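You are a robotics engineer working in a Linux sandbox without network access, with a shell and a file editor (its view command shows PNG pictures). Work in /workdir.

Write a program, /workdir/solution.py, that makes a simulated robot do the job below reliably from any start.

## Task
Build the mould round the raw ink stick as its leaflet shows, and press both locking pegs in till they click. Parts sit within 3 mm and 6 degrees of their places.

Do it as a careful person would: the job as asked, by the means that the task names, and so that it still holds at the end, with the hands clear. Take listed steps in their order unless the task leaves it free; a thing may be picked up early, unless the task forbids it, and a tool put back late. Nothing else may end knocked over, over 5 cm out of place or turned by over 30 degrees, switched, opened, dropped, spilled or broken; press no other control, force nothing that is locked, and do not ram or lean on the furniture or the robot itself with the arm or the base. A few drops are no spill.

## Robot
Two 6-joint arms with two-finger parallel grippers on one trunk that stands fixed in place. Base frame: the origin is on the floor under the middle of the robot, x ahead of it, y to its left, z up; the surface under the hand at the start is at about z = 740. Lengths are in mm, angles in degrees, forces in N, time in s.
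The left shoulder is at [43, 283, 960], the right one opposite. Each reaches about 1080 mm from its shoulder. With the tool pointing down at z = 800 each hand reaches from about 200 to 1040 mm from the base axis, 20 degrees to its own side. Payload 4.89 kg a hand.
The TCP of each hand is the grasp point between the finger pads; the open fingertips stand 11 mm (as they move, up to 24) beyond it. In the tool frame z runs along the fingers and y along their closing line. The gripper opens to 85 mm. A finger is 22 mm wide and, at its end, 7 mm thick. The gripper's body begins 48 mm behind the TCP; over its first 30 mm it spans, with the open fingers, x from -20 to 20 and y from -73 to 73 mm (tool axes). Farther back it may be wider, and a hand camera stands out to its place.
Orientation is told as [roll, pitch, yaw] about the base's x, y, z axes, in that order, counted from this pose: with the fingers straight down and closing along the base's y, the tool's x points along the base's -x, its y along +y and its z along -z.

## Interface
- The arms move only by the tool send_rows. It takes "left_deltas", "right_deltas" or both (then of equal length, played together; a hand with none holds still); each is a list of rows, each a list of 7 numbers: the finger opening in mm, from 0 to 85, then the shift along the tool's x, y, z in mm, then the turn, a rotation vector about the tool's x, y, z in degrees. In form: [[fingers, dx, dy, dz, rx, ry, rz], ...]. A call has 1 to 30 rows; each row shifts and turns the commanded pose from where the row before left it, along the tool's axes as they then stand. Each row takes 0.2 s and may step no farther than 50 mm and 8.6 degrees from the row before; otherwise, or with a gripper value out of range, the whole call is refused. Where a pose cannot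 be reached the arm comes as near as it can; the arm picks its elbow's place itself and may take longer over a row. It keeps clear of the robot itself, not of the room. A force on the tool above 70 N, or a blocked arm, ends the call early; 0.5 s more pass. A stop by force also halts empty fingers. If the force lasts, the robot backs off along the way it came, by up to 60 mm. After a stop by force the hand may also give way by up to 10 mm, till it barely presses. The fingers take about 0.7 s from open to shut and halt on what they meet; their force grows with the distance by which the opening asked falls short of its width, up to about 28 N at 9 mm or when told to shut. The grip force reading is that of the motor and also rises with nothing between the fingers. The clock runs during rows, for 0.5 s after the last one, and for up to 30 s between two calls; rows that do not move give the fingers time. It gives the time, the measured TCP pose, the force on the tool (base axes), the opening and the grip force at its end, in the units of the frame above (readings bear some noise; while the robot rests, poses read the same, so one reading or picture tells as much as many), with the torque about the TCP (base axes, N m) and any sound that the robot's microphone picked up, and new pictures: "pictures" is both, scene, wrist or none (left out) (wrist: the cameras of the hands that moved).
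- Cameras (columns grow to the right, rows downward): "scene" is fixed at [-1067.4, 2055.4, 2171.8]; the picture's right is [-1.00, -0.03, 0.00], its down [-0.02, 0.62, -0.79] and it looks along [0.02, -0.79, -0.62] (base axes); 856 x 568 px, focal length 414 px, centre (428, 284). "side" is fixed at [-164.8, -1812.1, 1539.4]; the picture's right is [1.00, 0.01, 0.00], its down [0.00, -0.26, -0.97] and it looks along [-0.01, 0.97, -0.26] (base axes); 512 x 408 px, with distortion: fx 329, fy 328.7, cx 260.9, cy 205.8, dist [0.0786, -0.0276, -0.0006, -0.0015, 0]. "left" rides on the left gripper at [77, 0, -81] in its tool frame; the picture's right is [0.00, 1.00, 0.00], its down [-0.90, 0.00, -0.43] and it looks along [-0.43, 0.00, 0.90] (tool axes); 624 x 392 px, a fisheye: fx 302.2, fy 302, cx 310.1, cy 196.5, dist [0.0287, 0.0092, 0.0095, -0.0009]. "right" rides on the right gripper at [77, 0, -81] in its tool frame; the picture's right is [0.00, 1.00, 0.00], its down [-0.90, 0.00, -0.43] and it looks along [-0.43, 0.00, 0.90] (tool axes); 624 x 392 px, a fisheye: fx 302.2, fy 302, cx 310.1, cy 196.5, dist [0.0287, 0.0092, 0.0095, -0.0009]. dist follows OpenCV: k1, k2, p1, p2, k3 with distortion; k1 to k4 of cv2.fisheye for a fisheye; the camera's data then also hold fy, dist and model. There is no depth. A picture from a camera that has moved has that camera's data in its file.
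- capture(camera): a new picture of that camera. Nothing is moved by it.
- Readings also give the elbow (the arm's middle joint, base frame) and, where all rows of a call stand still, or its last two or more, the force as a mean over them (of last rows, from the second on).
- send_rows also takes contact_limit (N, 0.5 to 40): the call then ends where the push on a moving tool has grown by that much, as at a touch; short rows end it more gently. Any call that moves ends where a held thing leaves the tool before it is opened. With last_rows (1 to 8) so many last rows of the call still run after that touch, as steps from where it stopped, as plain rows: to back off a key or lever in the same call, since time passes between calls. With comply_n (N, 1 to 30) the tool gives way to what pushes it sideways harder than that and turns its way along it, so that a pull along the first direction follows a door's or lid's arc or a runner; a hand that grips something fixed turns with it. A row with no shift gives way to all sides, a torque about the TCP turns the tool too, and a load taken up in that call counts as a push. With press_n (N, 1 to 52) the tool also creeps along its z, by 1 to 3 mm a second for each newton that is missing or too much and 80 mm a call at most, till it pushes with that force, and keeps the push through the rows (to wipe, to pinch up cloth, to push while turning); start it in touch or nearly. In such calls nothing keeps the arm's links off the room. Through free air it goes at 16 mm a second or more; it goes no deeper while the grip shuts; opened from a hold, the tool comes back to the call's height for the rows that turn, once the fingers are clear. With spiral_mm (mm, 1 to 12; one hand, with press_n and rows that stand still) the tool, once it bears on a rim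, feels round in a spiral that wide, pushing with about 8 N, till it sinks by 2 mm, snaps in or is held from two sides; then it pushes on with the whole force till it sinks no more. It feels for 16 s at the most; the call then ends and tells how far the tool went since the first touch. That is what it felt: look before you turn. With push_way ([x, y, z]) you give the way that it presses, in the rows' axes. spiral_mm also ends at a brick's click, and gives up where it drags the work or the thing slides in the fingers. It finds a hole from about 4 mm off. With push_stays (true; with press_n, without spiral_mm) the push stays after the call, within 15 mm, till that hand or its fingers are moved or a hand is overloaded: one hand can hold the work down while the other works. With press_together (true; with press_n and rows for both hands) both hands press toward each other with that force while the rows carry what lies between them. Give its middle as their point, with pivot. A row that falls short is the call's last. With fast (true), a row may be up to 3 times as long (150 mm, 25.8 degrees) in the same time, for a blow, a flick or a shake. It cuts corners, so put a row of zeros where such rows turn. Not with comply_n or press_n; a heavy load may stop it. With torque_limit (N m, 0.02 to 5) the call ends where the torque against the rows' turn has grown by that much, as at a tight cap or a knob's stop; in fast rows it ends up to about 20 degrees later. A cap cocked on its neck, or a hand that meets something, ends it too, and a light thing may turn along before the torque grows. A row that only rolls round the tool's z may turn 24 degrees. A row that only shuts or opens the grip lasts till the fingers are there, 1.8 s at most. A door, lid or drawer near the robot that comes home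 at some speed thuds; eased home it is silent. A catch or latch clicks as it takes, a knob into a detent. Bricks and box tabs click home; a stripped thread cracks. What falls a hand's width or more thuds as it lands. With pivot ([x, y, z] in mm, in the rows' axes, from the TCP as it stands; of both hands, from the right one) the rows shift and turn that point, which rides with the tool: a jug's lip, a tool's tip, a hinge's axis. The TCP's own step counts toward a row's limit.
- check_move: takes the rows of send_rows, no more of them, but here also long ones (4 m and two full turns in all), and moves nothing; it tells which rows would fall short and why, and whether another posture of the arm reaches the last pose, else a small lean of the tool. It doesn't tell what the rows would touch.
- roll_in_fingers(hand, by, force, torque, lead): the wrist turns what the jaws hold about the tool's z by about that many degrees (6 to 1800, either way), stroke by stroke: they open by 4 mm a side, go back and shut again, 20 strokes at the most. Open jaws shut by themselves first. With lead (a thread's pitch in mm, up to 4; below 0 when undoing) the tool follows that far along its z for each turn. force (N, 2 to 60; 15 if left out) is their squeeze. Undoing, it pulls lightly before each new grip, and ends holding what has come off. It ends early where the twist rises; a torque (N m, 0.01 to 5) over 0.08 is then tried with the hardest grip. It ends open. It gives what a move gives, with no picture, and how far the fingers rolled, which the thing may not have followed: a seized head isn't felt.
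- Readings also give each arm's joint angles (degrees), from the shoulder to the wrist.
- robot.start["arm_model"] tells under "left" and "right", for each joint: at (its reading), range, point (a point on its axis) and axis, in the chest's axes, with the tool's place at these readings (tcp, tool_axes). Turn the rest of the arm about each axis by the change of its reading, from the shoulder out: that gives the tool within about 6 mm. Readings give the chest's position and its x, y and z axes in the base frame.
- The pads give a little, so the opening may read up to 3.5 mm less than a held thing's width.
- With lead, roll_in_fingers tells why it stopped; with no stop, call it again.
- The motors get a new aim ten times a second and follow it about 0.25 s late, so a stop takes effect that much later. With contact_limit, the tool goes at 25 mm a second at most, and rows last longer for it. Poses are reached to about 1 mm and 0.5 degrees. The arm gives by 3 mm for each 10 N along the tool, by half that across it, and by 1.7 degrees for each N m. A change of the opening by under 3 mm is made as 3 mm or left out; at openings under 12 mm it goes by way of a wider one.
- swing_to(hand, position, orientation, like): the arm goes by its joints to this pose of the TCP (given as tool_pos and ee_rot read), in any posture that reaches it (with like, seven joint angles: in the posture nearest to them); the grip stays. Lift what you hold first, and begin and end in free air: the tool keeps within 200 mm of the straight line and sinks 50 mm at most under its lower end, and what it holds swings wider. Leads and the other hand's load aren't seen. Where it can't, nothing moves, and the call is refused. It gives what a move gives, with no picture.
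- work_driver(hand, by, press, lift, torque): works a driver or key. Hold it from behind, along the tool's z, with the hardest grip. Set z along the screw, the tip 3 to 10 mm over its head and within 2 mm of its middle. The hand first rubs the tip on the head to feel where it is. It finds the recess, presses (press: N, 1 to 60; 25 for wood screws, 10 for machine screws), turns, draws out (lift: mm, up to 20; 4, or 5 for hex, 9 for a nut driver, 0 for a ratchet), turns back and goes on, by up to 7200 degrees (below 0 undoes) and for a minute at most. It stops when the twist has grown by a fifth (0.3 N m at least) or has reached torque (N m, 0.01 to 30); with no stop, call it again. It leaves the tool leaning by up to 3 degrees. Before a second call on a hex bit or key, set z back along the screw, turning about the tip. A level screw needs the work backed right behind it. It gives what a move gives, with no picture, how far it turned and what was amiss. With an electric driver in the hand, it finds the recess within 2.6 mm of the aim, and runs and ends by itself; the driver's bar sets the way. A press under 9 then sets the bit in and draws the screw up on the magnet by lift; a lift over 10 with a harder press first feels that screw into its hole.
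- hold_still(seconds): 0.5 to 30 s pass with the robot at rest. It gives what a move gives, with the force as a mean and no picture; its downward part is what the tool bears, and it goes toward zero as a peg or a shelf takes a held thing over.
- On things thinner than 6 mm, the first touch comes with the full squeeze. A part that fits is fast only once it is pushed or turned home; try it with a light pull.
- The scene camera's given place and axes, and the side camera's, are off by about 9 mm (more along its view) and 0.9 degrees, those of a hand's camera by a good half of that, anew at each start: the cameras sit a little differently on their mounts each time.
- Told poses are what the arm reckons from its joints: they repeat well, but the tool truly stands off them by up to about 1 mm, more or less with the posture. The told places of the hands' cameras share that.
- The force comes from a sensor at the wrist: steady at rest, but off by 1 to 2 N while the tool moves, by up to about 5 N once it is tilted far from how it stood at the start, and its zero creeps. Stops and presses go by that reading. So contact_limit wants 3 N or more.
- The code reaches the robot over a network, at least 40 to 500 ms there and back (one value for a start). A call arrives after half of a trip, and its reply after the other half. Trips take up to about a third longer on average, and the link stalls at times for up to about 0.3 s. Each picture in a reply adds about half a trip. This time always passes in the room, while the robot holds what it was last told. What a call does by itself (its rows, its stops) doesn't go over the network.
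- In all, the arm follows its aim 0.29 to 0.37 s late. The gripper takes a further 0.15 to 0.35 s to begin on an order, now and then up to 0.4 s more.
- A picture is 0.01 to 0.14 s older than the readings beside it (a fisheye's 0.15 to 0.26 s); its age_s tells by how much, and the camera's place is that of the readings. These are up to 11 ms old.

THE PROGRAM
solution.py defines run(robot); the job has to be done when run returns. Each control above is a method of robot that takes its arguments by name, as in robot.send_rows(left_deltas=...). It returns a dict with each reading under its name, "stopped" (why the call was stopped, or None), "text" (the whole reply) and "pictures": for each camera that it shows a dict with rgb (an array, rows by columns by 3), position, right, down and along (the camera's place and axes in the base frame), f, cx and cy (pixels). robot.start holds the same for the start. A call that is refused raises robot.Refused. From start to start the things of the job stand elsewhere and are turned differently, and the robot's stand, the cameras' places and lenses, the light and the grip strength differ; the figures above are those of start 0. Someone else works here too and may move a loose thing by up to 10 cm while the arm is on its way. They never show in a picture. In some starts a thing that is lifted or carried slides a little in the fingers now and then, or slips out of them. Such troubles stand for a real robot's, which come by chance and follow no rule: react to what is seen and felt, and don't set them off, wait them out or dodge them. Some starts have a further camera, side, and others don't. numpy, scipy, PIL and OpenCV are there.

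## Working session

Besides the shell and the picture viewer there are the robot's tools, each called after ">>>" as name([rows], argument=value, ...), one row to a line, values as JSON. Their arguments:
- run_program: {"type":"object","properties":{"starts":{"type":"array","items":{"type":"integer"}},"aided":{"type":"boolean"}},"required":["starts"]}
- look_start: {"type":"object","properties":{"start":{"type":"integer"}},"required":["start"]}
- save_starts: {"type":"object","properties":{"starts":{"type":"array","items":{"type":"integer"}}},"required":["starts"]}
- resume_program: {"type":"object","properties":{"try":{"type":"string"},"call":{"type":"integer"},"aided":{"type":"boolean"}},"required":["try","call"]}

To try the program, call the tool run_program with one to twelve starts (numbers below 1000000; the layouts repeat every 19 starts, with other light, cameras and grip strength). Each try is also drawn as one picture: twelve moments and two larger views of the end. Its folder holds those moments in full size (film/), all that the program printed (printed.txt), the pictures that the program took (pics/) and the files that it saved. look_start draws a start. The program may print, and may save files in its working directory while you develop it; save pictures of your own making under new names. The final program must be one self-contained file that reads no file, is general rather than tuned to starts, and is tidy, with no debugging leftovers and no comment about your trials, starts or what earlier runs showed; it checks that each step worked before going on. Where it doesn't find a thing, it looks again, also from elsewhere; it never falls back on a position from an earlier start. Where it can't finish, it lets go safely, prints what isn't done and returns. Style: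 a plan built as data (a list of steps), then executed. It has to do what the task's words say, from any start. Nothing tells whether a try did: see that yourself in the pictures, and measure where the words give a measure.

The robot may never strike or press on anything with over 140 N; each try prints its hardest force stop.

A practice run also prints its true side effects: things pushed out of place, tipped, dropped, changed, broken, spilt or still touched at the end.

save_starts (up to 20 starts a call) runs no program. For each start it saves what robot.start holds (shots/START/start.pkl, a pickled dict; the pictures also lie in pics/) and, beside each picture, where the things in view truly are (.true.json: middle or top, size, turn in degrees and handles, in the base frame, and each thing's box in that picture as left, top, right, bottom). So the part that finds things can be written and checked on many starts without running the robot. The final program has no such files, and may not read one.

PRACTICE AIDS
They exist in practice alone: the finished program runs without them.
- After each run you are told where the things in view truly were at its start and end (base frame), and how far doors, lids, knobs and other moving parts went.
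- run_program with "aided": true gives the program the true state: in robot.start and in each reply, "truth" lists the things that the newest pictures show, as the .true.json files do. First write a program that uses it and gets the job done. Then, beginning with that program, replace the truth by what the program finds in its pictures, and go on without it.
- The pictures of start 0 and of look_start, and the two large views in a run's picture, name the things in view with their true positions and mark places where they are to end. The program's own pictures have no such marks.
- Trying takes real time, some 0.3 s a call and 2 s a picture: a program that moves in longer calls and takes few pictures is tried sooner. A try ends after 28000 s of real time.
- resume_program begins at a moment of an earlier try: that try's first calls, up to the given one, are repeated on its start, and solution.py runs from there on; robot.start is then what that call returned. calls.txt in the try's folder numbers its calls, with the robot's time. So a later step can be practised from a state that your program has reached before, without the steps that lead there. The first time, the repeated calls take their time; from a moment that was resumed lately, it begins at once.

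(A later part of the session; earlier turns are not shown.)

```bash
cd /workdir && cat src/2_vision.py
```

```text
# ---------------------------------------------------------------- vision

# Colours as log(R/G), log(G/B) and log brightness, relative to the table: lit from above, then shaded.
COLOURS = {
    "table": [(0.0, 0.0, 0.0), (0.03, 0.02, -0.35), (0.03, 0.0, -0.75), (0.13, 0.14, -0.05),
              (0.13, 0.14, -0.35)],
    "white": [(0.13, 0.09, 0.35)],
    "paper": [(0.13, 0.09, 0.35), (0.13, 0.12, 0.05), (0.13, 0.14, -0.35)],
    "black": [(0.16, 0.11, -0.8), (0.16, 0.11, -1.3)],
    "pale": [(0.29, 0.38, 0.12), (0.35, 0.45, -0.55)],
    "copper": [(0.43, 0.40, -0.13), (0.48, 0.44, -0.75)],
    "brown": [(0.40, 0.31, -0.46), (0.42, 0.33, -1.15)],
    "yellow": [(0.28, 0.71, 0.0), (0.30, 0.85, -0.7)],
    "red": [(0.78, 0.19, -0.3), (0.88, 0.14, -1.1)],
    "blue": [(-0.12, -0.26, -0.3), (-0.14, -0.30, -0.8)],
}
COLOUR_SCALE = np.array([1.0, 1.0, 0.35])
GRID, GRID_CORNER = 2.0, (420, -540)


def table_grid(height, half_width=-GRID_CORNER[1]):
    x, y = np.meshgrid(np.arange(GRID_CORNER[0], 1000, GRID), np.arange(-half_width, half_width, GRID), indexing="ij")
    return np.dstack([x, y, np.full(x.shape, height)])


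def sample(image, pixels, mode=cv2.INTER_LINEAR):
    """The image's values at a two-dimensional array of pixel places; 0 outside."""
    return cv2.remap(image, pixels.astype(np.float32), None, mode)


class View:
    """A picture of a hand camera, with the hand's pose and the camera's pose on the hand, its mount."""

    def __init__(self, picture, hand, opening, mount):
        self.hand, self.opening = hand, opening
        self.focal = np.array([picture["f"], picture["fy"]], float)
        self.centre = np.array([picture["cx"], picture["cy"]], float)
        self.lens = np.array(picture["dist"], float)
        self.image = cv2.GaussianBlur(picture["rgb"].astype(np.float32), (0, 0), 0.6) + 4
        self.remount(mount)
        self.image *= 150 / self.table_colour()
        logs = np.log(cv2.GaussianBlur(self.image, (0, 0), 0.6) / 150)
        red, green, blue = np.moveaxis(logs, 2, 0)
        tone = np.dstack([red - green, green - blue, logs.mean(2)]) * COLOUR_SCALE
        shades = [(name, i, shade) for name, row in COLOURS.items() for i, shade in enumerate(row)]
        misfit = np.array([((tone - shade * COLOUR_SCALE) ** 2).sum(2) for _, _, shade in shades], np.float32)
        like = np.exp((misfit.min(0) - misfit) / 0.006)
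        self.lit = {name: like[k].astype(np.float16) for k, (name, i, _) in enumerate(shades) if i == 0}
        self.any_shade = {name: like[[n == name for n, _, _ in shades]].max(0).astype(np.float16)
                          for name in COLOURS}

    def remount(self, mount):
        self.camera = self.hand @ mount
        self.eye = self.camera[:3, 3]
        height, width = self.image.shape[:2]
        covered = np.ones((height, width), np.uint8)
        covered[3:-3, 3:-3] = 0
        for size, centre in finger_boxes(self.opening):
            pixels = self.project(apply(self.hand, box_skin(size, centre, 10)))
            cv2.fillConvexPoly(covered, cv2.convexHull(pixels.round().astype(np.int32)), 1)
        self.clear = 1 - cv2.dilate(covered, np.ones((5, 5), np.uint8))

    def table_colour(self):
        pixels = self.project(table_grid(TABLE, 380)[15::2, ::2]).reshape(-1, 2)
        pixels = np.unique(pixels[self.shows(pixels)].round().astype(int), axis=0)
        colours = self.image[pixels[:, 1], pixels[:, 0]] if len(pixels) > 300 else self.image[self.clear > 0]
        blueness = np.log(colours[:, 2] / colours[:, 0])
        bluish = colours[np.abs(blueness - np.percentile(blueness, 88)) < 0.07]
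        return np.median(bluish[bluish.sum(1) >= np.median(bluish.sum(1))], axis=0)

    def pixels(self, points):
        """Pixel places of points given in the camera's frame."""
        radius = np.hypot(points[..., 0], points[..., 1]) + 1e-9
        angle = np.arctan2(radius, points[..., 2])
        bent = angle * np.polyval([*self.lens[::-1], 1], np.minimum(angle, 1.5) ** 2)
        return points[..., :2] * (bent / radius)[..., None] * self.focal + self.centre

    def project(self, points):
        return self.pixels(apply(inv(self.camera), points))

    def shows(self, pixels):
        height, width = self.clear.shape
        columns, rows = np.moveaxis(pixels.round().astype(int), -1, 0)
        return self.clear[rows.clip(0, height - 1), columns.clip(0, width - 1)] > 0

    def likeness(self, colour, pixels, lit=False):
        """How like the colour the picture is at these places, from 0 to 1; 0 where it is covered."""
        layer = (self.lit if lit else self.any_shade)[colour].astype(np.float32) * self.clear
        return sample(layer, pixels.reshape(-1, *pixels.shape[-2:])).reshape(pixels.shape[:-1])

    def unhidden(self, points, others):
        seen = np.ones(len(points), bool)
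        for other in others:
            back = inv(other.pose)
            seen &= ~other.kind.shape.hides(apply(back, points), apply(back, self.eye))
        return seen

    def edges(self, shape, pose, others):
        """The shape's edge points in sight, their pixels, the edges' normals there, and their share."""
        index = shape.outline(apply(inv(pose), self.eye))
        total = max(1, len(index))
        points = apply(pose, shape.points[index])
        index = index[self.shows(self.project(points)) & self.unhidden(points, others)]
        points = shape.points[index]
        pixels = self.project(apply(pose, points))
        along = self.project(apply(pose, points + 0.1 * shape.tangents[index])) - pixels
        normals = along[:, ::-1] * (1, -1) / (norm(along, axis=1, keepdims=True) + 1e-9)
        return points, pixels, normals, len(index) / total

    def nearest_edges(self, pixels, normals, reach):
        """Offset along each normal to the strongest edge within reach, and that edge's strength."""
        if not len(pixels):
            return np.zeros(0), np.zeros(0)
        half = int(np.ceil(2 * reach)) + 3
        steps = np.arange(-half, half + 1) / 2
        lines = pixels[:, None] + steps[:, None] * normals[:, None]
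        along = (normals[:, ::-1] * (1, -1))[:, None]
        profile = sum(sample(self.image, lines + side * along, cv2.INTER_CUBIC) for side in (-1, 0, 1)) / 3
        slope = norm(profile[:, 2:] - profile[:, :-2], axis=2)
        before, here, after, steps = slope[:, :-2], slope[:, 1:-1], slope[:, 2:], steps[2:-2]
        merit = here * np.exp(-0.5 * (steps / reach) ** 2) * (here >= np.maximum(before, after))
        rows, best = np.arange(len(pixels)), merit.argmax(1)
        a, b, c = before[rows, best], here[rows, best], after[rows, best]
        offset = steps[best] + np.clip(0.25 * (a - c) / (a - 2 * b + c - 1e-6), -0.25, 0.25)
        return offset, b * (merit.max(1) > 0)

    def scale(self, pose):
        """Pixels for each mm at a pose."""
        return self.focal[0] / norm(pose[:3, 3] - self.eye)


def fit_edges(views, shape, poses_at, start, spread, reaches, others=(), begin=None):
    """Adjusts the unknowns till the shape's edges lie on those of the pictures.

    poses_at(unknowns) gives the shape's pose in each camera's frame; spread tells how far each
    unknown may be expected to lie from start; reaches are the widths of the searches in mm.
    """
    unknowns, spread = np.array(start if begin is None else begin, float), np.array(spread, float)
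    for reach in reaches:
        matches = []
        for view, pose in zip(views, poses_at(unknowns)):
            pose = view.camera @ pose
            width = max(1.5, reach * view.scale(pose))
            points, pixels, normals, _ = view.edges(shape, pose, others)
            offset, strength = view.nearest_edges(pixels, normals, width)
            matches.append((points, pixels + offset[:, None] * normals, normals,
                            np.clip(strength / 30, 0, 1) * (strength > 6), np.full(len(points), width / 3)))
        trust, tolerance = (np.concatenate([match[k] for match in matches]) for k in (3, 4))

        def misses(values):
            return np.concatenate([((view.pixels(apply(pose, points)) - found) * normals).sum(1)
                                   for view, pose, (points, found, normals, _, _)
                                   in zip(views, poses_at(values), matches)])

        miss = misses(unknowns)
        slopes = np.column_stack([(misses(unknowns + 0.01 * step) - miss) / 0.01
                                  for step in np.eye(len(unknowns))])
        change = np.zeros(len(unknowns))
        for slack in (3, 2, 1, 1):
            weight = trust / (1 + ((miss + slopes @ change) / (slack * tolerance)) ** 2)
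            change = -np.linalg.solve(slopes.T * weight @ slopes + np.diag(spread ** -2),
                                      slopes.T * weight @ miss + (unknowns - start) / spread ** 2)
        unknowns += change
    return unknowns


def fit_pose(views, kind, guess, spread, reaches, others=(), axes=np.eye(3)):
    """The pose near the guess that fits best; spread is along and about the given axes."""
    pivot = np.eye(4)
    pivot[:3, :3], pivot[:3, 3] = axes, guess[:3, 3]
    rest, backs = inv(pivot) @ guess, [inv(view.camera) for view in views]

    def pose_at(values):
        return pivot @ frame(values[:3], values[3:]) @ rest

    return pose_at(fit_edges(views, kind.shape, lambda values: [back @ pose_at(values) for back in backs],
                             np.zeros(6), spread, reaches, others))


def face_marks(kind, attitude):
    """Points on and just outside a thing's upper face, and the colours of the former.

    They are given from its middle, for the thing resting in this attitude, with its height.
    """
    size = np.abs(attitude[:3, :3]) @ kind.size
    if kind is PEG and size[2] < 30:
        inside = [(x, y) for x in (-17, -12, -7) for y in (-5, 0, 5)] + [(x, 0) for x in range(0, 20, 3)]
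        outside = [(x, y) for x in (-17, -9) for y in (-15, 15)] + [(-27, 0), (2, 8), (2, -8)]
        colours, top = ["blue"] * 9 + ["yellow"] * 7, 2.0
    else:
        skin = box_skin((size[0] + 9, size[1] + 9, 0), (0, 0, 0), 7)[:, :2]
        outside = np.unique(skin[(np.abs(skin) > size[:2] / 2 + 4).any(1)], axis=0)
        inside = list(itertools.product(*(np.linspace(2.5 - s / 2, s / 2 - 2.5, int(np.clip(s / 8, 4, 12)))
                                          for s in size[:2])))
        colours, top = [kind.colour] * len(inside), 0.0 if kind is BASE else size[2] / 2
    inside, outside = (np.c_[points, np.full(len(points), top)] for points in (inside, outside))
    return inside, outside, np.array(colours), size[2] if kind is BASE else size[2] / 2


def agreement(view, kind, pose, others=()):
    """How well the picture bears out a pose: the shares of edges found, of colour, and in sight."""
    _, pixels, normals, in_sight = view.edges(kind.shape, pose, others)
    if len(pixels) < 12:
        return 0.0, 0.0, 0.0
    offset, strength = view.nearest_edges(pixels, normals, max(2.0, 1.2 * view.scale(pose)))
    found = np.mean((np.abs(offset) < max(0.9, 0.6 * view.scale(pose))) & (strength > 8))
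    points, colours = surface_marks(kind, apply(inv(pose), view.eye))
    points = apply(pose, points)
    pixels = view.project(points)
    seen = view.shows(pixels) & view.unhidden(points, others)
    like = np.zeros(len(points))
    for colour in set(colours):
        like[colours == colour] = view.likeness(colour, pixels[colours == colour])
    return found, like[seen].mean() if seen.any() else 0.0, in_sight


def surface_marks(kind, eye):
    """Points on the faces that are turned to the eye (in the thing's frame), and their colours."""
    if kind is PEG:
        across = np.r_[0, eye[1:]] / (norm(eye[1:]) + 1e-9)
        along = np.r_[np.linspace(-18, -6, 7), np.linspace(4, 19, 7)]
        points = np.outer(along, (1, 0, 0)) + np.outer(np.where(along < 0, 9.5, 3.8), across)
        return points, np.where(along < 0, "blue", "yellow")
    size = np.array(kind.size, float)
    centre = np.array([0, 0, -size[2] / 2 * (kind is BASE)])
    facing = np.abs(eye - centre) / norm(eye - centre) * size.prod() / size
    faces = []
    for axis in np.nonzero(facing > 0.5 * facing.max())[0]:
        normal = np.eye(3)[axis] * np.sign((eye - centre)[axis])
        faces.append(box_skin((size - 5) * (normal == 0), centre + normal * size / 2, 6))
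    points = np.vstack(faces)
    return points, np.full(len(points), kind.colour)


def spot(view, kind, floor=TABLE, others=(), attitude=np.eye(4)):
    """The patches of a thing's colour and outline in the picture, as roughly placed things."""
    inside, outside, colours, height = face_marks(kind, attitude)
    grid = table_grid(floor + height + inside[0, 2])
    pixels = view.project(grid)
    margin = int(max(kind.size) / 2 / GRID) + 12
    layers = {colour: np.pad(view.likeness(colour, pixels, lit=kind is not PEG), margin)
              for colour in set(colours)}
    body = cv2.blur(sum(layers.values()), (5, 5))[margin:-margin, margin:-margin]
    cells = np.argwhere(body > 0.4)
    cells = cells[view.unhidden(grid[cells[:, 0], cells[:, 1]], others)]
    if len(cells) > 4000:
        cells = cells[(cells % 2 == 0).all(1)]
    if not len(cells):
        return []

    def cover(colour, marks, yaw):
        offsets = (apply(frame(rpy=(0, 0, yaw)), marks)[:, :2] / GRID).round().astype(int)
        spots = cells[:, None] + margin + offsets
        return layers[colour][spots[..., 0], spots[..., 1]].mean(1)

    yaws = range(0, 360 if kind is PEG else 180, 4 if kind.size[0] > 90 else 9)
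    scores = np.array([np.mean([cover(colour, inside[colours == colour], yaw) for colour in layers], axis=0)
                       - cover(kind.colour, outside, yaw) for yaw in yaws])
    places = grid[cells[:, 0], cells[:, 1]] - (0, 0, inside[0, 2])
    best, things = scores.max(0), []
    while best.max() > 0.35 and len(things) < kind.count + 3:
        k = best.argmax()
        things.append(Thing(kind, frame(places[k], (0, 0, yaws[scores[:, k].argmax()])) @ attitude, best[k]))
        best[things[-1].distance(places) < 3] = 0
    return things


def spot_leaflets(views, base):
    """The leaflets behind the base, each known by its foot: a long line with paper behind and table before it."""
    grid, foot = table_grid(TABLE, 1000), 0
    for view in views:
        pixels = view.project(grid)
        paper, table = view.likeness("paper", pixels), view.likeness("table", pixels)
        foot = np.maximum(foot, paper * np.roll(table * (1 - paper), 5, axis=0))
    foot[grid[..., 0] < base[0, 3] + PLATE[1] / 2] = 0
    yaws, scores, half = range(80, 101), [], int(LEAFLET.size[0] / 2 / GRID)
    for yaw in yaws:
        rise = round(half / np.tan(np.radians(yaw)))
        line = cv2.line(np.zeros((41, 2 * half + 1), np.float32), (0, 20 - rise), (2 * half, 20 + rise), 1)
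        scores.append(cv2.filter2D(foot, -1, line / line.sum(), borderType=cv2.BORDER_CONSTANT))
    scores, leaflets = np.array(scores), []
    while scores.max() > 0.6:
        turn, row, column = np.unravel_index(scores.argmax(), scores.shape)
        leaflets.append(Thing(LEAFLET, frame(grid[row, column], (0, 0, yaws[turn])), scores.max()))
        scores[:, max(0, row - 25):, max(0, column - 2 * half):column + 2 * half] = 0
    return leaflets


ON_TABLE = (5, 5, 0.3, 0.1, 0.1, 6)


def measure(view, kind, guess, others=(), spread=ON_TABLE, reaches=(4, 3, 2, 1, 0.5, 0.5)):
    """The thing near the guess, scored by how well the picture bears it out."""
    pose = fit_pose([view], kind, guess, spread, reaches, others)
    found, colour, in_sight = agreement(view, kind, pose, others)
    return Thing(kind, pose, found * min(1.0, colour / 0.6) * min(1.0, in_sight / 0.6))


def detect(view, kind, floor=TABLE, others=(), attitude=np.eye(4)):
    return [measure(view, kind, rough.pose, others) for rough in spot(view, kind, floor, others, attitude)]


def distinct(things):
    """The best scored things that do not run into each other."""
    kept = []
    for thing in sorted(things, key=lambda thing: -thing.score):
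        if all(thing.gap(other) > -3 for other in kept):
            kept.append(thing)
    return kept


def slide_onto_edges(view, kind, guess, shifts, others=()):
    """Of the poses guess @ shift, the one whose edges lie on the most contrast."""
    points, _, normals, _ = view.edges(kind.shape, guess, others)
    if not len(points):
        return guess
    soft = cv2.GaussianBlur(view.image, (0, 0), 1.2)
    poses = inv(view.camera) @ guess @ np.array(shifts)
    pixels = view.pixels(points @ poses[:, :3, :3].transpose(0, 2, 1) + poses[:, None, :3, 3])
    contrast = norm(sample(soft, pixels + 1.5 * normals) - sample(soft, pixels - 1.5 * normals), axis=2)
    return guess @ shifts[(np.minimum(contrast, 40) * view.shows(pixels)).sum(1).argmax()]


def sight_base(view):
    """The base as a camera sees it whose mount is not known yet."""
    shifts = [frame((u, v, z), (0, 0, yaw)) for u, v, z, yaw
              in itertools.product(range(-40, 41, 4), range(-12, 13, 3), (-12, 0, 12), range(-6, 7, 2))]
    found = [Thing(BASE, np.eye(4), 0)]
    for base in spot(view, BASE)[:2]:
        for _ in range(2):
            base = measure(view, BASE, slide_onto_edges(view, BASE, base.pose, shifts), spread=(10, 10, 15, 1, 1, 4))
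            found.append(base)
    return max(found, key=lambda thing: thing.score)


def calibrate(views, sightings):
    """The correction of the camera's mount and the base's pose that fit all views of the base at once."""
    first = sightings[0]
    sightings = [min((pose, pose @ frame(rpy=(0, 0, 180))), key=lambda pose: askew(pose, first))
                 for pose in sightings]
    corners = [apply(inv(view.camera) @ pose, BASE.shape.corners) for view, pose in zip(views, sightings)]
    backs = [inv(view.camera) for view in views]
    start = np.r_[np.zeros(6), first[:2, 3], TABLE + PLATE[2], 0, 0, angles(first)[2]]
    spread = np.array((8, 8, 12, 1, 1, 1, 15, 15, 0.5, 0.1, 0.1, 4))

    def poses_at(values):
        return [inv(posed(values[:6])) @ back @ posed(values[6:]) for back in backs]

    def misses(values):
        return np.concatenate([(values - start) / spread] + [
            (apply(pose, BASE.shape.corners) - seen).ravel() / 3 for pose, seen in zip(poses_at(values), corners)])

    rough = least_squares(misses, start, loss="cauchy").x
    values = fit_edges(views, BASE.shape, poses_at, start, spread, (3, 2, 1, 0.5, 0.5), begin=rough)
    return posed(values[:6]), posed(values[6:])


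def colour_volume(views, colour, cells, others):
    """For each cell of a grid in space, how well the views agree that it has this colour."""
    likes, seen = [], []
    for view in views:
        layer = view.any_shade[colour].astype(np.float32)
        for other in others:
            if other.kind.colour == colour:
                outline = view.project(apply(other.pose, other.kind.shape.points)).round().astype(np.int32)
                cv2.fillConvexPoly(layer, cv2.convexHull(outline), 0.4)
        pixels = view.project(cells)
        seen.append(view.shows(pixels))
        likes.append(sample(layer, pixels.reshape(-1, *pixels.shape[-2:])).reshape(cells.shape[:-1]) * seen[-1])
    likes, seen = np.array(likes), np.array(seen)
    likely = np.sort(likes, axis=0)[-2] > 0.3
    points, likes, seen = cells[likely], likes[:, likely], seen[:, likely]
    seen &= [view.unhidden(points, others) for view in views]
    free = np.all([other.distance(points) > 0 for other in others], axis=0)
    volume = np.zeros(cells.shape[:-1], np.float32)
    volume[likely] = free * ((likes * seen).sum(0) / np.maximum(seen.sum(0), 2)) ** 2
    return volume


def fill_volume(views, kind, centre, others, pitch=3.0, reach=150, count=600):
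    """Poses of a thing that fill the cells of its colour around centre, the best first."""
    corner = np.r_[centre[:2] - reach, TABLE - pitch]
    cells = corner + pitch * np.moveaxis(np.indices(np.r_[2 * reach, 2 * reach, 110] // int(pitch)), 0, -1)
    if kind is PEG:
        marks = [("blue", box_skin((10, 10, 10), (-12, 0, 0), 5), 0.6),
                 ("yellow", np.outer(range(0, 20, 3), (1, 0, 0)), 0.4),
                 ("blue", box_skin((26, 28, 28), (-13, 0, 0), 9), -0.5)]
    else:
        marks = [(kind.colour, box_skin(np.subtract(kind.size, 5), 0, 9), 1.0),
                 (kind.colour, box_skin(np.add(kind.size, 8), 0, 12), -0.7)]
    volumes = {colour: np.pad(colour_volume(views, colour, cells[1:-1, 1:-1, 1:-1], others), 1)
               for colour in {mark[0] for mark in marks}}
    weights = cv2.blur(volumes[kind.colour], (4, 4)).ravel().astype(float) ** 4
    if weights.max() < 0.005:
        return []

    def merit(places, turns):
        total = 0
        for colour, points, weight in marks:
            spots = points @ turns.as_matrix().transpose(0, 2, 1) + places[:, None]
            index = ((spots - corner) / pitch).round().astype(int).clip(0, np.subtract(cells.shape[:3], 1))
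            total += weight * volumes[colour][index[..., 0], index[..., 1], index[..., 2]].mean(1)
        return total

    dice = np.random.default_rng(0)
    places = cells.reshape(-1, 3)[dice.choice(len(weights), count, p=weights / weights.sum())]
    turns = Rotation.from_euler("xyz", dice.normal(size=(count, 3)) * (300, 20, 300), degrees=True)
    merits = merit(places, turns)
    for stride in np.geomspace(1, 0.1, 80):
        shift = turns.apply(dice.normal(size=(count, 3)) * np.add(kind.size, 30) / 9 * stride)
        twist = dice.normal(size=(count, 3)) * np.array([1, 25 / kind.size[0], 25 / kind.size[0]]) * 0.7 * stride
        trial = merit(places + shift, turns * Rotation.from_rotvec(twist))
        better = (trial > merits)[:, None]
        places, turns = places + shift * better, turns * Rotation.from_rotvec(twist * better)
        merits = np.maximum(merits, trial)
    return [frame(places[k], turns[k].as_euler("xyz", degrees=True)) for k in np.argsort(-merits) if merits[k] > 0.15]


def levelled(pose):
    """The pose turned the least so that one of its axes stands upright."""
    up = pose[:3, np.abs(pose[2, :3]).argmax()]
    turn = Rotation.align_vectors([(0, 0, np.sign(up[2]))], [up])[0]
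    return frame(pose[:3, 3], turn.as_euler("xyz", degrees=True)) @ moved(pose, -pose[:3, 3])


def measure_freely(views, kind, guess, others, reaches=(4, 2, 1), spread=(6, 6, 6, 12, 12, 12)):
    """The thing near the guess, in any attitude, scored by how well all the views bear it out."""
    pose = fit_pose(views, kind, guess, spread, reaches, others)
    found, colour, in_sight = np.array([agreement(view, kind, pose, others) for view in views]).T
    score = (found * np.minimum(1, colour / 0.6)) @ in_sight / max(in_sight.sum(), 0.4 * len(views))
    solid = kind.shape.points[kind.shape.points[:, 0] < -4] if kind is PEG else kind.shape.points
    depth = -clearance(others, apply(pose, solid))
    return Thing(kind, pose, score - 0.1 * max(0, depth - 1.5))


def is_turned_over(views, die, others):
    """Whether the die's carving is on the face that its pose takes for the plain one."""
    evidence = 0.0
    for view in views:
        way = apply(inv(die.pose), view.eye)
        facing = way[2] / norm(way)
        points = apply(die.pose, box_skin((36, 14, 0), (0, 0, 6 * np.sign(facing)), 1))
        pixels = view.project(points)
        seen = view.shows(pixels) & view.unhidden(points, others)
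        if abs(facing) > 0.25 and seen.mean() > 0.3:
            brightness = sample(view.image, pixels[None, seen])[0].sum(1)
            evidence += facing * min(brightness.std() / brightness.mean() - 0.055, 0.055)
    return evidence < 0


def locate(views, kind, centre, others, seats):
    """The thing of this kind near centre, in a seat or however it has fallen; its score tells how surely."""
    others = [other for other in others if norm(other.pose[:2, 3] - centre[:2]) < 200 + other.kind.shape.radius]
    roughs = []
    for pose in fill_volume(views, kind, centre, others):
        if len(roughs) < 4 and all(apart(pose, other) > 5 or abs(pose[:3, 0] @ other[:3, 0]) < 0.98 for other in roughs):
            roughs.append(pose)
    turns = [frame(rpy=(roll, pitch, 0)) for roll in ((0,) if kind is PEG else (0, 45, 90, 135))
             for pitch in ((0, 90) if kind is END else (0,))]
    guesses = seats + [guess for pose in roughs for turn in turns for guess in (pose @ turn, levelled(pose @ turn))]
    found = sorted((measure_freely(views, kind, guess, others) for guess in guesses), key=lambda thing: -thing.score)
    found = [measure_freely(views, kind, thing.pose, others, (2, 1, 0.5, 0.5)) for thing in found[:4]]
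    for seat in seats:
        found.append(measure_freely(views, kind, seat, others, (1.5, 0.8, 0.5), (0.3, 0.3, 0.3, 0.2, 0.2, 0.3)))
        found[-1].score *= 1.35 if kind is INK else 1.03    # in the dark cavity, the ink stick's edges show badly
    thing = max(found, key=lambda thing: thing.score, default=Thing(kind, np.eye(4), 0))
    if kind is DIE and is_turned_over(views, thing, others):
        thing.pose = thing.pose @ ATTITUDES[1]
    return thing
```

```bash
cd /workdir && cat src/3_arm.py
```

```text
# ---------------------------------------------------------------- the arms

TO_TOOL = np.array([-1.0, 1.0, -1.0])
READING_NOISE = np.diag([0.4] * 3 + [0.14] * 3) ** 2    # how far the hand rests from the commanded pose


def between(start, goal, step, turn):
    """Evenly spaced waypoints after start, up to goal."""
    count = np.ceil(max(norm(goal[:3] - start[:3]) / step, norm(goal[3:] - start[3:]) / turn, 1))
    return list(np.linspace(start, goal, int(count) + 1)[1:])


class Chain:
    """The joints of an arm, to tell which poses it reaches and how easily."""

    def __init__(self, model, chest, home):
        moving = norm(model["axis"], axis=1) > 0.5
        self.points = np.array(model["point"])[moving] + chest
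        self.axes = np.array(model["axis"])[moving]
        self.room = (np.array(model["range"]) - np.array(model["at"])[:, None])[moving]
        self.home = home

    def forward(self, turns):
        """The hand's pose, and the joints' points and axes, after these turns from the home posture."""
        pose, points, axes = np.eye(4), [], []
        for point, axis, turn in zip(self.points, self.axes, turns):
            points.append(apply(pose, point))
            axes.append(pose[:3, :3] @ axis)
            joint = np.eye(4)
            joint[:3, :3] = cv2.Rodrigues(axis * turn)[0]
            joint[:3, 3] = point - joint[:3, :3] @ point
            pose = pose @ joint
        return pose @ posed(self.home), np.array(points), np.array(axes)

    def reach(self, pose):
        """Degrees left to the nearest joint limit at a pose (below 0 if out of reach), and the wrist's joints."""
        turns, waypoint = np.zeros(len(self.axes)), self.waypoint(pose)
        for goal in between(self.home, waypoint, 150, 35) + [waypoint] * 5:
            goal = posed(goal)
            pose, points, axes = self.forward(turns)
            miss = np.r_[goal[:3, 3] - pose[:3, 3], 200 * np.radians(turn_of(goal @ inv(pose)))]
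            slopes = np.hstack([np.cross(axes, pose[:3, 3] - points), 200 * axes])
            turns += np.linalg.solve(slopes @ slopes.T + 100 * np.eye(len(turns)), slopes @ miss)
        turns = np.degrees(turns)
        wrist_bend = np.degrees(np.arccos(min(1, abs(axes[-1] @ axes[-3]))))
        play = min((turns - self.room[:, 0]).min(), (self.room[:, 1] - turns).min(), wrist_bend - 15)
        return play if norm(miss) < 1 else -1, np.vstack([points[-3:-1], points[-1] + 100 * pose[:3, 2]])

    def waypoint(self, pose):
        """The waypoint of a pose, its yaw wound the way that the wrist can turn."""
        numbers = spelled(pose)
        bearing = np.degrees(np.arctan2(*(pose[:3, 3] - self.points[0])[1::-1]))
        numbers[5] = (numbers[5] - bearing + 180) % 360 + bearing - 180
        return numbers


class Arm:
    """An arm with its camera. Rows add up on the commanded pose; aim is the estimate of that pose."""

    def __init__(self, robot, side):
        self.robot, self.side, self.reply, self.heard = robot, side, robot.start, ""
        self.sign = 1 if side == "left" else -1
        self.aim, self.doubt, self.asked = self.reading(), READING_NOISE.copy(), OPEN
        self.chain = Chain(robot.start["arm_model"][side], robot.start["chest position"], self.reading())
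        camera = robot.start["pictures"][side]
        axes = Rotation.from_matrix(np.column_stack([camera["right"], camera["down"], camera["along"]]))
        self.mount = inv(self.pose) @ frame(camera["position"], axes.as_euler("xyz", degrees=True))
        self.base = None    # the base's pose as this arm reckons it
        self.held = None    # the thing in the fingers, with its pose in the hand's frame
        self.span = 0.0    # the opening with which it was taken

    def reading(self):
        return np.r_[self.reply[f"{self.side}_tool_pos"], self.reply[f"{self.side}_ee_rot"]].astype(float)

    @property
    def pose(self):
        return posed(self.reading())

    @property
    def opening(self):
        return self.reply[f"{self.side}_opening"]

    @property
    def load(self):
        """The held thing in the base frame."""
        return Thing(self.held.kind, self.pose @ self.held.pose)

    @property
    def has_lost_hold(self):
        return self.held is not None and self.opening < self.span - 4

    def waypoint(self, pose):
        """The waypoint of a pose, with the yaw nearest to the present one."""
        numbers = spelled(pose)
        numbers[5] += 360 * round((self.aim[5] - numbers[5]) / 360)
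        return numbers

    def send(self, waypoints, **options):
        """Sends one row for each waypoint; returns why the arm stopped early, or None."""
        self.heard = ""
        for first in range(0, len(waypoints), 30):
            path = [self.aim] + waypoints[first:first + 30]
            steps = [inv(posed(a)) @ posed(b) for a, b in zip(path, path[1:])]
            rows = [[self.asked, *(step[:3, 3] * TO_TOOL), *(turn_of(step) * TO_TOOL)] for step in steps]
            self.reply = self.robot.send_rows(**{f"{self.side}_deltas": np.round(rows, 4).tolist()},
                                              pictures="none", **options)
            self.heard += self.reply["text"]
            self.aim = path[-1]
            if self.reply["stopped"]:
                self.aim = self.chain.waypoint(self.pose)
                self.doubt = READING_NOISE + np.diag([0, 0, 25, 0, 0, 0])
            if self.has_lost_hold:
                raise Setback(f"the {self.held.kind.name} slipped from the fingers")
            if self.reply["stopped"]:
                return self.reply["stopped"]
            lever = np.eye(6)
            lever[:3, 3:] = np.cross(np.radians(path[-1][:3] - path[0][:3]), np.eye(3))
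            self.doubt = lever @ self.doubt @ lever.T + READING_NOISE * np.diag([0.1] * 3 + [0.005] * 3)
        return None

    def follow(self, waypoints, step=35.0):
        """Moves through waypoints in free air, comes to rest, and corrects the aim by the reading."""
        path = [self.aim]
        for waypoint in waypoints:
            path += between(path[-1], waypoint, step, 8)
        stop = self.send(path[1:] + path[-1:] * 4)
        if stop:
            raise Setback(f"the {self.side} arm stopped: {stop}")
        aim = posed(self.aim)
        miss = np.r_[self.pose[:3, 3] - aim[:3, 3], turn_of(self.pose @ inv(aim))]
        if miss @ inv(self.doubt + READING_NOISE) @ miss > 150:
            self.aim, self.doubt = self.chain.waypoint(self.pose), 25 * READING_NOISE
            raise Setback(f"the {self.side} arm fell short")
        gain = self.doubt @ inv(self.doubt + READING_NOISE)
        self.doubt = self.doubt - gain @ self.doubt
        shift, turn = np.split(gain @ miss, 2)
        self.aim = self.waypoint(frame(aim[:3, 3] + shift, turn) @ frame(rpy=self.aim[3:]))

    def move(self, *poses, step=35.0):
        self.follow([self.waypoint(pose) for pose in poses for _ in range(2)][:-1], step)

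    def lift(self, height, step=8.0):
        self.move(raised(posed(self.aim), height), step=step)

    def approach(self, pose):
        """Comes down onto a pose, and again if the joints' dead band has left the hand aside."""
        order = pose
        for _ in range(3):
            self.move(raised(order, 12), order, step=8)
            miss = spelled(inv(pose) @ self.pose)
            if norm(miss[:2]) < 0.5 and abs(miss[5]) < 0.25:
                break
            order = order @ inv(posed(0.7 * miss))

    def feel(self, shifts, limit, step=1.0):
        """Moves slowly through places given from the present one; tells whether it met something."""
        path = [self.aim]
        for shift in shifts:
            path += between(path[-1], self.aim + np.r_[shift, 0, 0, 0], step, 8)
        return self.send(path[1:], contact_limit=limit) is not None

    def grip(self, opening):
        self.asked = float(opening)
        self.send([self.aim] * 4)

    def look(self):
        picture = self.robot.capture(camera=self.side)["pictures"][self.side]
        return View(picture, self.pose, self.opening, self.mount)
```

```bash
cd /workdir && sed -n 1,330p src/4_task.py
```

```text
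# ---------------------------------------------------------------- the plan

@dataclass(eq=False)
class Step:
    action: str    # the method of Job that does it
    name: str
    kind: Kind = None
    seat: tuple = ()    # the part's middle in the base's frame
    way_in: tuple = ()    # the places that it passes, from the seat; the first is clear of the mould
    drop: float = 0.0    # how far over its seat the fingers have to let it go
    nudge: float = 1.0    # how far aside it is tried where it does not go in


SIDE_NAMES = {-1: "first", 1: "second"}
PLAN = [
    Step("survey", "find the base and the parts"),
    Step("fit", "lay the carved die on its pins", DIE, (0, 0, 6), [(0, 0, 15)]),
    *(Step("fit", f"set the {SIDE_NAMES[s]} end block", END, (s * 53, 0, 14), [(0, 0, 21)]) for s in SIDES),
    *(Step("fit", f"set the {SIDE_NAMES[s]} side cheek", CHEEK, (0, s * 20.9, 14),
           [(0, s * 1.6, 32), (0, s * 1.6, 24), (0, 0, 20)]) for s in SIDES),
    Step("fit", "put in the ink stick", INK, (0, 0, 18), [(0, 0, 21)], drop=12),
    Step("fit", "put in the pressing block", RED, (0, 0, 33), [(0, 0, 9)]),
    Step("fit", "lay the yoke on the posts", YOKE, (0, 0, 49), [(0, 0, 12)]),
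    *(step for s in SIDES for step in (
        Step("fit", f"stick the {SIDE_NAMES[s]} peg in", PEG, (s * POST_AT, 0, 51), [(0, 0, 31)], drop=10, nudge=2.5),
        Step("press", f"press the {SIDE_NAMES[s]} peg home", PEG, (s * POST_AT, 0, 51)))),
    Step("inspect", "check the finished mould"),
]

PATIENCE = 24    # setbacks allowed in one step
SEEN, GLIMPSED = 0.6, 0.4    # the scores from which a thing counts as seen, and as worth a closer look
EASY = 12.0    # degrees that a joint must have left
CARRY = 885.0    # the TCP's height on the way
PARKED = (380, 520, 1000)
SURVEY = [(560, 200, 1060, 0), (700, 230, 1040, 0)]    # x, y to the arm's own side, z, yaw
SEARCH = [(620, 0, 1040, 0), (640, 380, 1040, 0), (760, 100, 1040, 80), (760, 300, 1040, -80)]
# Views of a place: the hand's angles and the camera's distance.
BASE_VIEWS = [((0, 0, 0), 290), ((0, 0, 90), 200), ((0, 0, -90), 200), ((0, 0, 0), 190), ((0, -30, 0), 230),
              ((0, -25, 55), 220), ((0, -25, -55), 220)]
ROUND_VIEWS = [((0, 20, 0), 260), ((0, -15, 110), 240), ((0, -20, 30), 240), ((0, -20, -30), 240),
               ((0, -15, -110), 240)]
NUDGES = [(0, 0), (0, 0), (1, 0), (-1, 0), (2, 0), (-2, 0), (0, 1), (0, -1)]    # along the pads and across them
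# Ways for a part to slide down in the fingers: how far aside and swung as well, and how doubtful that is.
SLIDES = [(0, 0, 0.08), (10, 0, 0.18), (10, 20, 0.25)]


def seat_poses(step, base):
    """All poses of a part that count as sitting in its seat."""
    seat = base @ frame(step.seat, (0, 90 * (step.kind is PEG), 0))
    return [seat @ turn for turn in step.kind.symmetries]


def sits(step, pose, base):
    """Whether a part is in its seat; a peg may still stand proud of it."""
    seat = min(seat_poses(step, base), key=lambda seat: askew(seat, pose))
    shift, proud = pose[:3, 3] - seat[:3, 3], step.drop * (step.kind is PEG)
    sway = norm(step.kind.shape.corners @ (pose - seat)[:3, :3].T, axis=1).max()
    return norm(shift[:2]) < 2.8 and -2.5 < shift[2] < 2.5 + proud and sway < 4 + proud / 5


def carried(hand):
    return raised(hand, max(30.0, CARRY - hand[2, 3]))


def way_out(hand):
    """The most upward direction in which the fingers slide along what lies between them."""
    way = np.array([0, 0, 1]) - hand[2, 1] * hand[:3, 1]
    return way / norm(way)


def footprint(points):
    """A map of the table with 1 under the hull of these points."""
    cells = ((points[:, :2] - GRID_CORNER) / GRID).round().astype(np.int32)
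    return cv2.fillConvexPoly(np.zeros(table_grid(TABLE).shape[:2], np.uint8), cv2.convexHull(cells[:, ::-1].copy()), 1)


def on_grid(layer, points):
    """A map's values under these points."""
    index = ((points[:, :2] - GRID_CORNER) / GRID).round().astype(int).clip(0, np.subtract(layer.shape, 1))
    return layer[index[:, 0], index[:, 1]]


class Job:
    """What is known of the workplace, and the skills that the plan's steps are made of."""

    def __init__(self, robot):
        self.arms = [Arm(robot, side) for side in ("left", "right")]
        self.arm = self.arms[1]    # the arm at work; the other one is parked
        self.leaflets = []
        self.loose = []    # things that lie upright on the table
        self.fallen = []    # parts that lie in any other way
        self.missing = []    # things that are gone from where they last were
        self.seated = {}    # by step, with poses in the base's frame
        self.bare = np.zeros(table_grid(TABLE).shape[:2], np.uint8)    # a map of where the table was last seen bare
        self.outside = None    # a map of the distance from the area that the job's things took up at first
        self.target = None    # the thing that the fingers are about to take
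        self.failed_grasps = []
        self.hemmed_in = []    # parts for which no grasp was found
        self.done = set()

    # ------------------------------------------------------------ moving among the things

    def mould(self, base):
        return [Thing(BASE, base)] + [Thing(part.kind, base @ part.pose) for part in self.seated.values()]

    def fixtures(self, arm):
        return self.leaflets + (self.mould(arm.base) if arm.base is not None else [])

    def things(self, arm, without=None):
        pins = [Thing(PINS, arm.base)] if arm.base is not None else []
        return [thing for thing in self.fixtures(arm) + pins + self.fallen + self.loose if thing is not without]

    def forget(self, thing):
        self.loose, self.fallen = ([other for other in things if other is not thing]
                                   for things in (self.loose, self.fallen))

    def ease(self, arm, *poses):
        """Degrees that the arm's joints have left at these poses; below 0 where it cannot or must not go."""
        plays, wrists = zip(*map(arm.chain.reach, poses))
        return min(plays) if clearance(self.leaflets, np.vstack(wrists), 100) > 80 else -1

    def use(self, arm):
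        if arm is not self.arm:
            self.park(next(other for other in self.arms if other is not arm))
            self.arm = arm

    def park(self, arm):
        self.travel(arm, frame(np.multiply(PARKED, (1, arm.sign, 1))))

    def travel(self, arm, pose):
        """Goes to a pose over what is in the way, a part as low as that allows; drawn back from the leaflets."""
        start, goal = arm.aim, arm.chain.waypoint(pose)
        if norm(goal[:2] - start[:2]) < 15 and norm(goal[3:] - start[3:]) < 15:
            return arm.follow([goal], step=15)
        skin, things, routes = gripper_skin(arm.span if arm.held else arm.asked)[::3], self.things(arm), []
        if arm.held:
            skin = np.vstack([skin, apply(arm.held.pose, arm.held.kind.shape.points)])
        pace, floor = (25, TABLE + 18) if arm.held else (40, TABLE + 80)
        low_things = [thing for thing in things if thing.kind is not LEAFLET]
        for extra, back in itertools.product(range(0, 250, 40), (1000, 800, 720, 640, 560)):
            corners = [start, *(np.r_[min(end[0], back), end[1:]] for end in (start, goal)), goal]
            route = np.array([point for a, b in zip(corners, corners[1:]) for point in between(a, b, pace, 8)])
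            for point in route:
                while clearance(low_things, apply(posed(point), skin), floor=floor + extra) < 18:
                    point[2] += 6
            route[:, 2] = maximum_filter1d(route[:, 2], 3)
            room = clearance(self.leaflets, np.vstack([apply(posed(point), skin) for point in route]))
            routes.append((room - 100 * sum(self.ease(arm, posed(point)) < 4 for point in route[::2]), route))
            if routes[-1][0] > 6:
                break
        route = best(routes)
        up = between(start, np.r_[start[:2], max(start[2], route[0][2]), start[3:]], 15, 8)
        arm.follow([*up, *route, route[-1], *between(route[-1], goal, 15, 8)], step=pace + 1)

    # ------------------------------------------------------------ looking

    def look_from(self, arm, pose):
        self.use(arm)
        arm.asked = OPEN
        self.travel(arm, pose)
        return arm.look()

    def look_over(self, arm, x, y, z, yaw):
        return self.look_from(arm, frame((x, y * arm.sign, z), (0, 0, yaw)))

    def viewpoints(self, arm, target, ways):
        """Poses with the target in the middle of the picture, or as near to that as there is reach and room."""
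        inward = (arm.chain.points[0] - target) * (1, 1, 0)
        poses = []
        for rpy, distance in ways:
            centred = frame(target, rpy) @ frame((77 - 0.43 * distance, 0, 0.9 * distance - 81))
            for shift, height in itertools.product(range(0, 100, 15), (0, 30)):
                pose = raised(moved(centred, shift * inward / norm(inward)), height)
                if (clearance(self.things(arm), apply(pose, gripper_skin(OPEN))) > 18
                        and self.ease(arm, pose) > EASY):
                    poses.append(pose)
                    break
        return poses

    def look_round(self, target):
        """Views of a place from all sides, by the arm that gets most of them."""
        poses = {arm: self.viewpoints(arm, target, ROUND_VIEWS) for arm in self.arms}
        arm = max(self.arms, key=lambda arm: (len(poses[arm]), arm is self.arm))
        return [self.look_from(arm, pose) for pose in poses[arm]]

    def take_stock(self, arm, view):
        """Puts what a view shows of the loose things in place of what was known of that area."""
        fixed, before = self.fixtures(arm) + self.fallen, self.loose
        found = [thing for kind in LOOSE_KINDS for thing in detect(view, kind, others=fixed) if thing.score > SEEN
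                 and min(other.distance([thing.pose[:3, 3]])[0] for other in fixed) > 0]
        for thing in before:
            _, colour, in_sight = agreement(view, thing.kind, thing.pose, fixed)
            if in_sight < 0.95 or colour > 0.5:
                found.append(thing if in_sight < 0.95 else Thing(thing.kind, thing.pose, SEEN))
        self.loose = distinct(found)
        self.missing += [thing for thing in before if not any(thing.is_at(other) for other in self.loose)]
        cells = table_grid(TABLE)
        pixels = view.project(cells)
        steep = view.shows(pixels) & (norm(cells - view.eye, axis=2) < 1.5 * (view.eye[2] - TABLE))
        self.bare[steep] = view.likeness("table", pixels)[steep] > 0.5

    def calibrate_camera(self, arm, rough):
        views = [self.look_from(arm, pose) for pose in self.viewpoints(arm, rough, BASE_VIEWS)]
        sightings = {view: base.pose for view, base in zip(views, map(sight_base, views)) if base.score > 0.5}
        if len(sightings) < 3:
            raise Setback("the base was not seen well enough")
        correction, base = calibrate(list(sightings), list(sightings.values()))
        for view in sightings:
            view.remount(arm.mount @ correction)
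        if np.median([agreement(view, BASE, base)[0] for view in sightings]) < 0.6:
            raise Setback("the views of the base do not agree")
        arm.mount = arm.mount @ correction
        arm.base = base if base[1, 0] > 0 else base @ frame(rpy=(0, 0, 180))

    def review(self, views):
        """Checks the seated parts that show; one that is found out of its seat has to be fitted again."""
        base = self.arm.base
        for step in list(self.seated):
            part = self.seated.pop(step)
            pose, others = base @ part.pose, self.things(self.arm)
            if np.mean([agreement(view, part.kind, pose, others)[2] for view in views]) > 0.3:
                seen = measure_freely(views, part.kind, pose, others, (2, 1, 0.5))
                if seen.score < SEEN or not sits(step, seen.pose, base):
                    seen = locate(views, part.kind, pose[:3, 3], others, [pose])
                if seen.score > SEEN and not sits(step, seen.pose, base):
                    self.fallen.append(seen)
                    self.done -= {other for other in PLAN if other.seat == step.seat}
                    continue
            self.seated[step] = part

    def hunt(self, lost):
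        """Seeks a missing part from all sides around where it last was, however it may have fallen."""
        kind, centre = lost.kind, np.r_[lost.pose[:2, 3], TABLE + 20]
        views = self.look_round(centre)
        self.forget(lost)
        arm, known = self.arm, self.loose
        if len(views) > 2:
            self.take_stock(arm, views[0])
            self.loose = [thing for thing in self.loose if thing.kind is not kind
                          or norm(thing.pose[:2, 3] - centre[:2]) > 130 or any(map(thing.is_at, known))]
            seats = [raised(seat_poses(step, arm.base)[0], step.drop * (kind is PEG))
                     for step in PLAN if step.kind is kind and step.action == "fit" and step not in self.seated]
            found = locate(views, kind, centre, self.things(arm), seats)
            if found.score > GLIMPSED:
                self.note(found)
            if norm(centre - arm.base[:3, 3]) < 160:
                self.review(views)
        self.missing.remove(lost)

    def note(self, thing):
        """Lists a part as loose if it lies upright on the table, else as fallen."""
        pose = min((thing.pose @ turn for turn in thing.kind.symmetries), key=tilt)
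        height = TABLE + thing.kind.size[2] / 2
        if tilt(pose) < 9 and abs(pose[2, 3] - height) < 2:
            self.loose.append(Thing(thing.kind, frame((*pose[:2, 3], height), (0, 0, angles(pose)[2])), thing.score))
        else:
            self.fallen.append(Thing(thing.kind, pose, thing.score))

    def find(self, kind, near=None):
        """The free parts of this kind; where none is known, it is sought, at last all over the table."""
        places = list(itertools.product(self.arms, SURVEY + SEARCH))
        centres = [self.arm.base] + [frame((x, y, 0)) for x in (760, 560) for y in (-330, -110, 110, 330)]
        while True:
            fallen, loose, missing = ([thing for thing in things if thing.kind is kind]
                                      for things in (self.fallen, self.loose, self.missing))
            if fallen or loose:
                return fallen + sorted(loose, key=lambda thing: -thing.score if near is None else apart(thing.pose, near))
            if missing:
                self.hunt(missing[-1])
            elif places:
                arm, place = places.pop(0)
                self.take_stock(arm, self.look_over(arm, *place))
            elif centres:
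                self.missing.append(Thing(kind, centres.pop(0)))
            else:
                raise Impasse(f"no {kind.name} was found")

    def measure_held(self, arm, view):
        """Finds how the part sits in the fingers now, where it may have slid or swung."""
        hand, kind = arm.pose, arm.held.kind
        axes, pivot = hand[:3, :3], hand @ frame((0, 0, -15))
        stayed = fit_pose([view], kind, hand @ arm.held.pose, (0.3, 0.5, 0.15, 0.2, 0.15, 0.3), (1, 0.5, 0.5), axes=axes)
        choices = [(agreement(view, kind, stayed)[0], stayed)]
        for aside, swung, doubt in SLIDES:
            slides = [inv(stayed) @ pivot @ frame((x, 0, z), (0, swing, 0)) @ inv(pivot) @ stayed for x, z, swing
                      in itertools.product(range(-aside, aside + 1), range(-10, 1), range(-swung, swung + 1, 2))]
            slid = fit_pose([view], kind, slide_onto_edges(view, kind, stayed, slides),
                            (0.1 + aside / 5, 0.2, 2, 0.2, 0.15 + swung / 10, 0.2), (1, 0.5, 0.5), axes=axes)
            rise = (inv(pivot) @ slid @ inv(stayed) @ pivot)[2, 3]
            doubt += 0.1 * max(0, rise - 0.5) + 0.1 * (kind is PEG)
            choices.append((agreement(view, kind, slid)[0] - doubt, slid))
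        arm.held.pose = inv(hand) @ best(choices)

    def measure_base(self, arm, view):
        """The base's pose as the arm reckons it in its present posture."""
        others = self.mould(arm.base)[1:] + self.fallen + self.loose
        if arm.held:
            others.append(arm.load)
        return fit_pose([view], BASE, arm.base, (1, 1, 0.2, 0.05, 0.05, 0.3), (1.5, 0.8, 0.5), others)

    # ------------------------------------------------------------ picking up and putting down

    def seating(self, arm, step, held, base):
        """The easiest pose of the hand that brings a part, held like this, to its seat; or None."""
        skin, choices = gripper_skin(step.kind.size[1] + 6), []
        for seat in seat_poses(step, base):
            hand = raised(seat, step.drop) @ inv(held)
            if tilt(hand) < (60 if step.kind is PEG else 22) and clearance(self.things(arm), apply(hand, skin)) > 0.3:
                ease = self.ease(arm, hand, carried(hand))
                nearness = askew(hand, arm.pose) < 10 and arm.held is not None
                if ease > EASY - 4 * nearness:
                    choices.append((min(ease, 45) + 100 * nearness - abs(angles(hand)[2]) / 10, hand))
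        return best(choices)

    def grasp_room(self, thing, grasp):
        """The room that the gripper has at a grasp, and the opening with which it gets there."""
        hand = thing.pose @ grasp.pose
        if apply(hand, gripper_skin(grasp.width))[:, 2].min() > TABLE + 1.2:
            for margin in (9, 4.5):
                opening = min(OPEN, grasp.width + margin)
                points = apply(hand, gripper_skin(opening))
                points = np.vstack([points, points[::2] + 15 * way_out(hand)])
                room = clearance(self.things(self.arm, without=thing), points, 6)
                if room > 1 and thing.distance(points).min() > 1:
                    return room - (9 - margin), opening
        return None, None

    def trespass(self, hand, opening):
```

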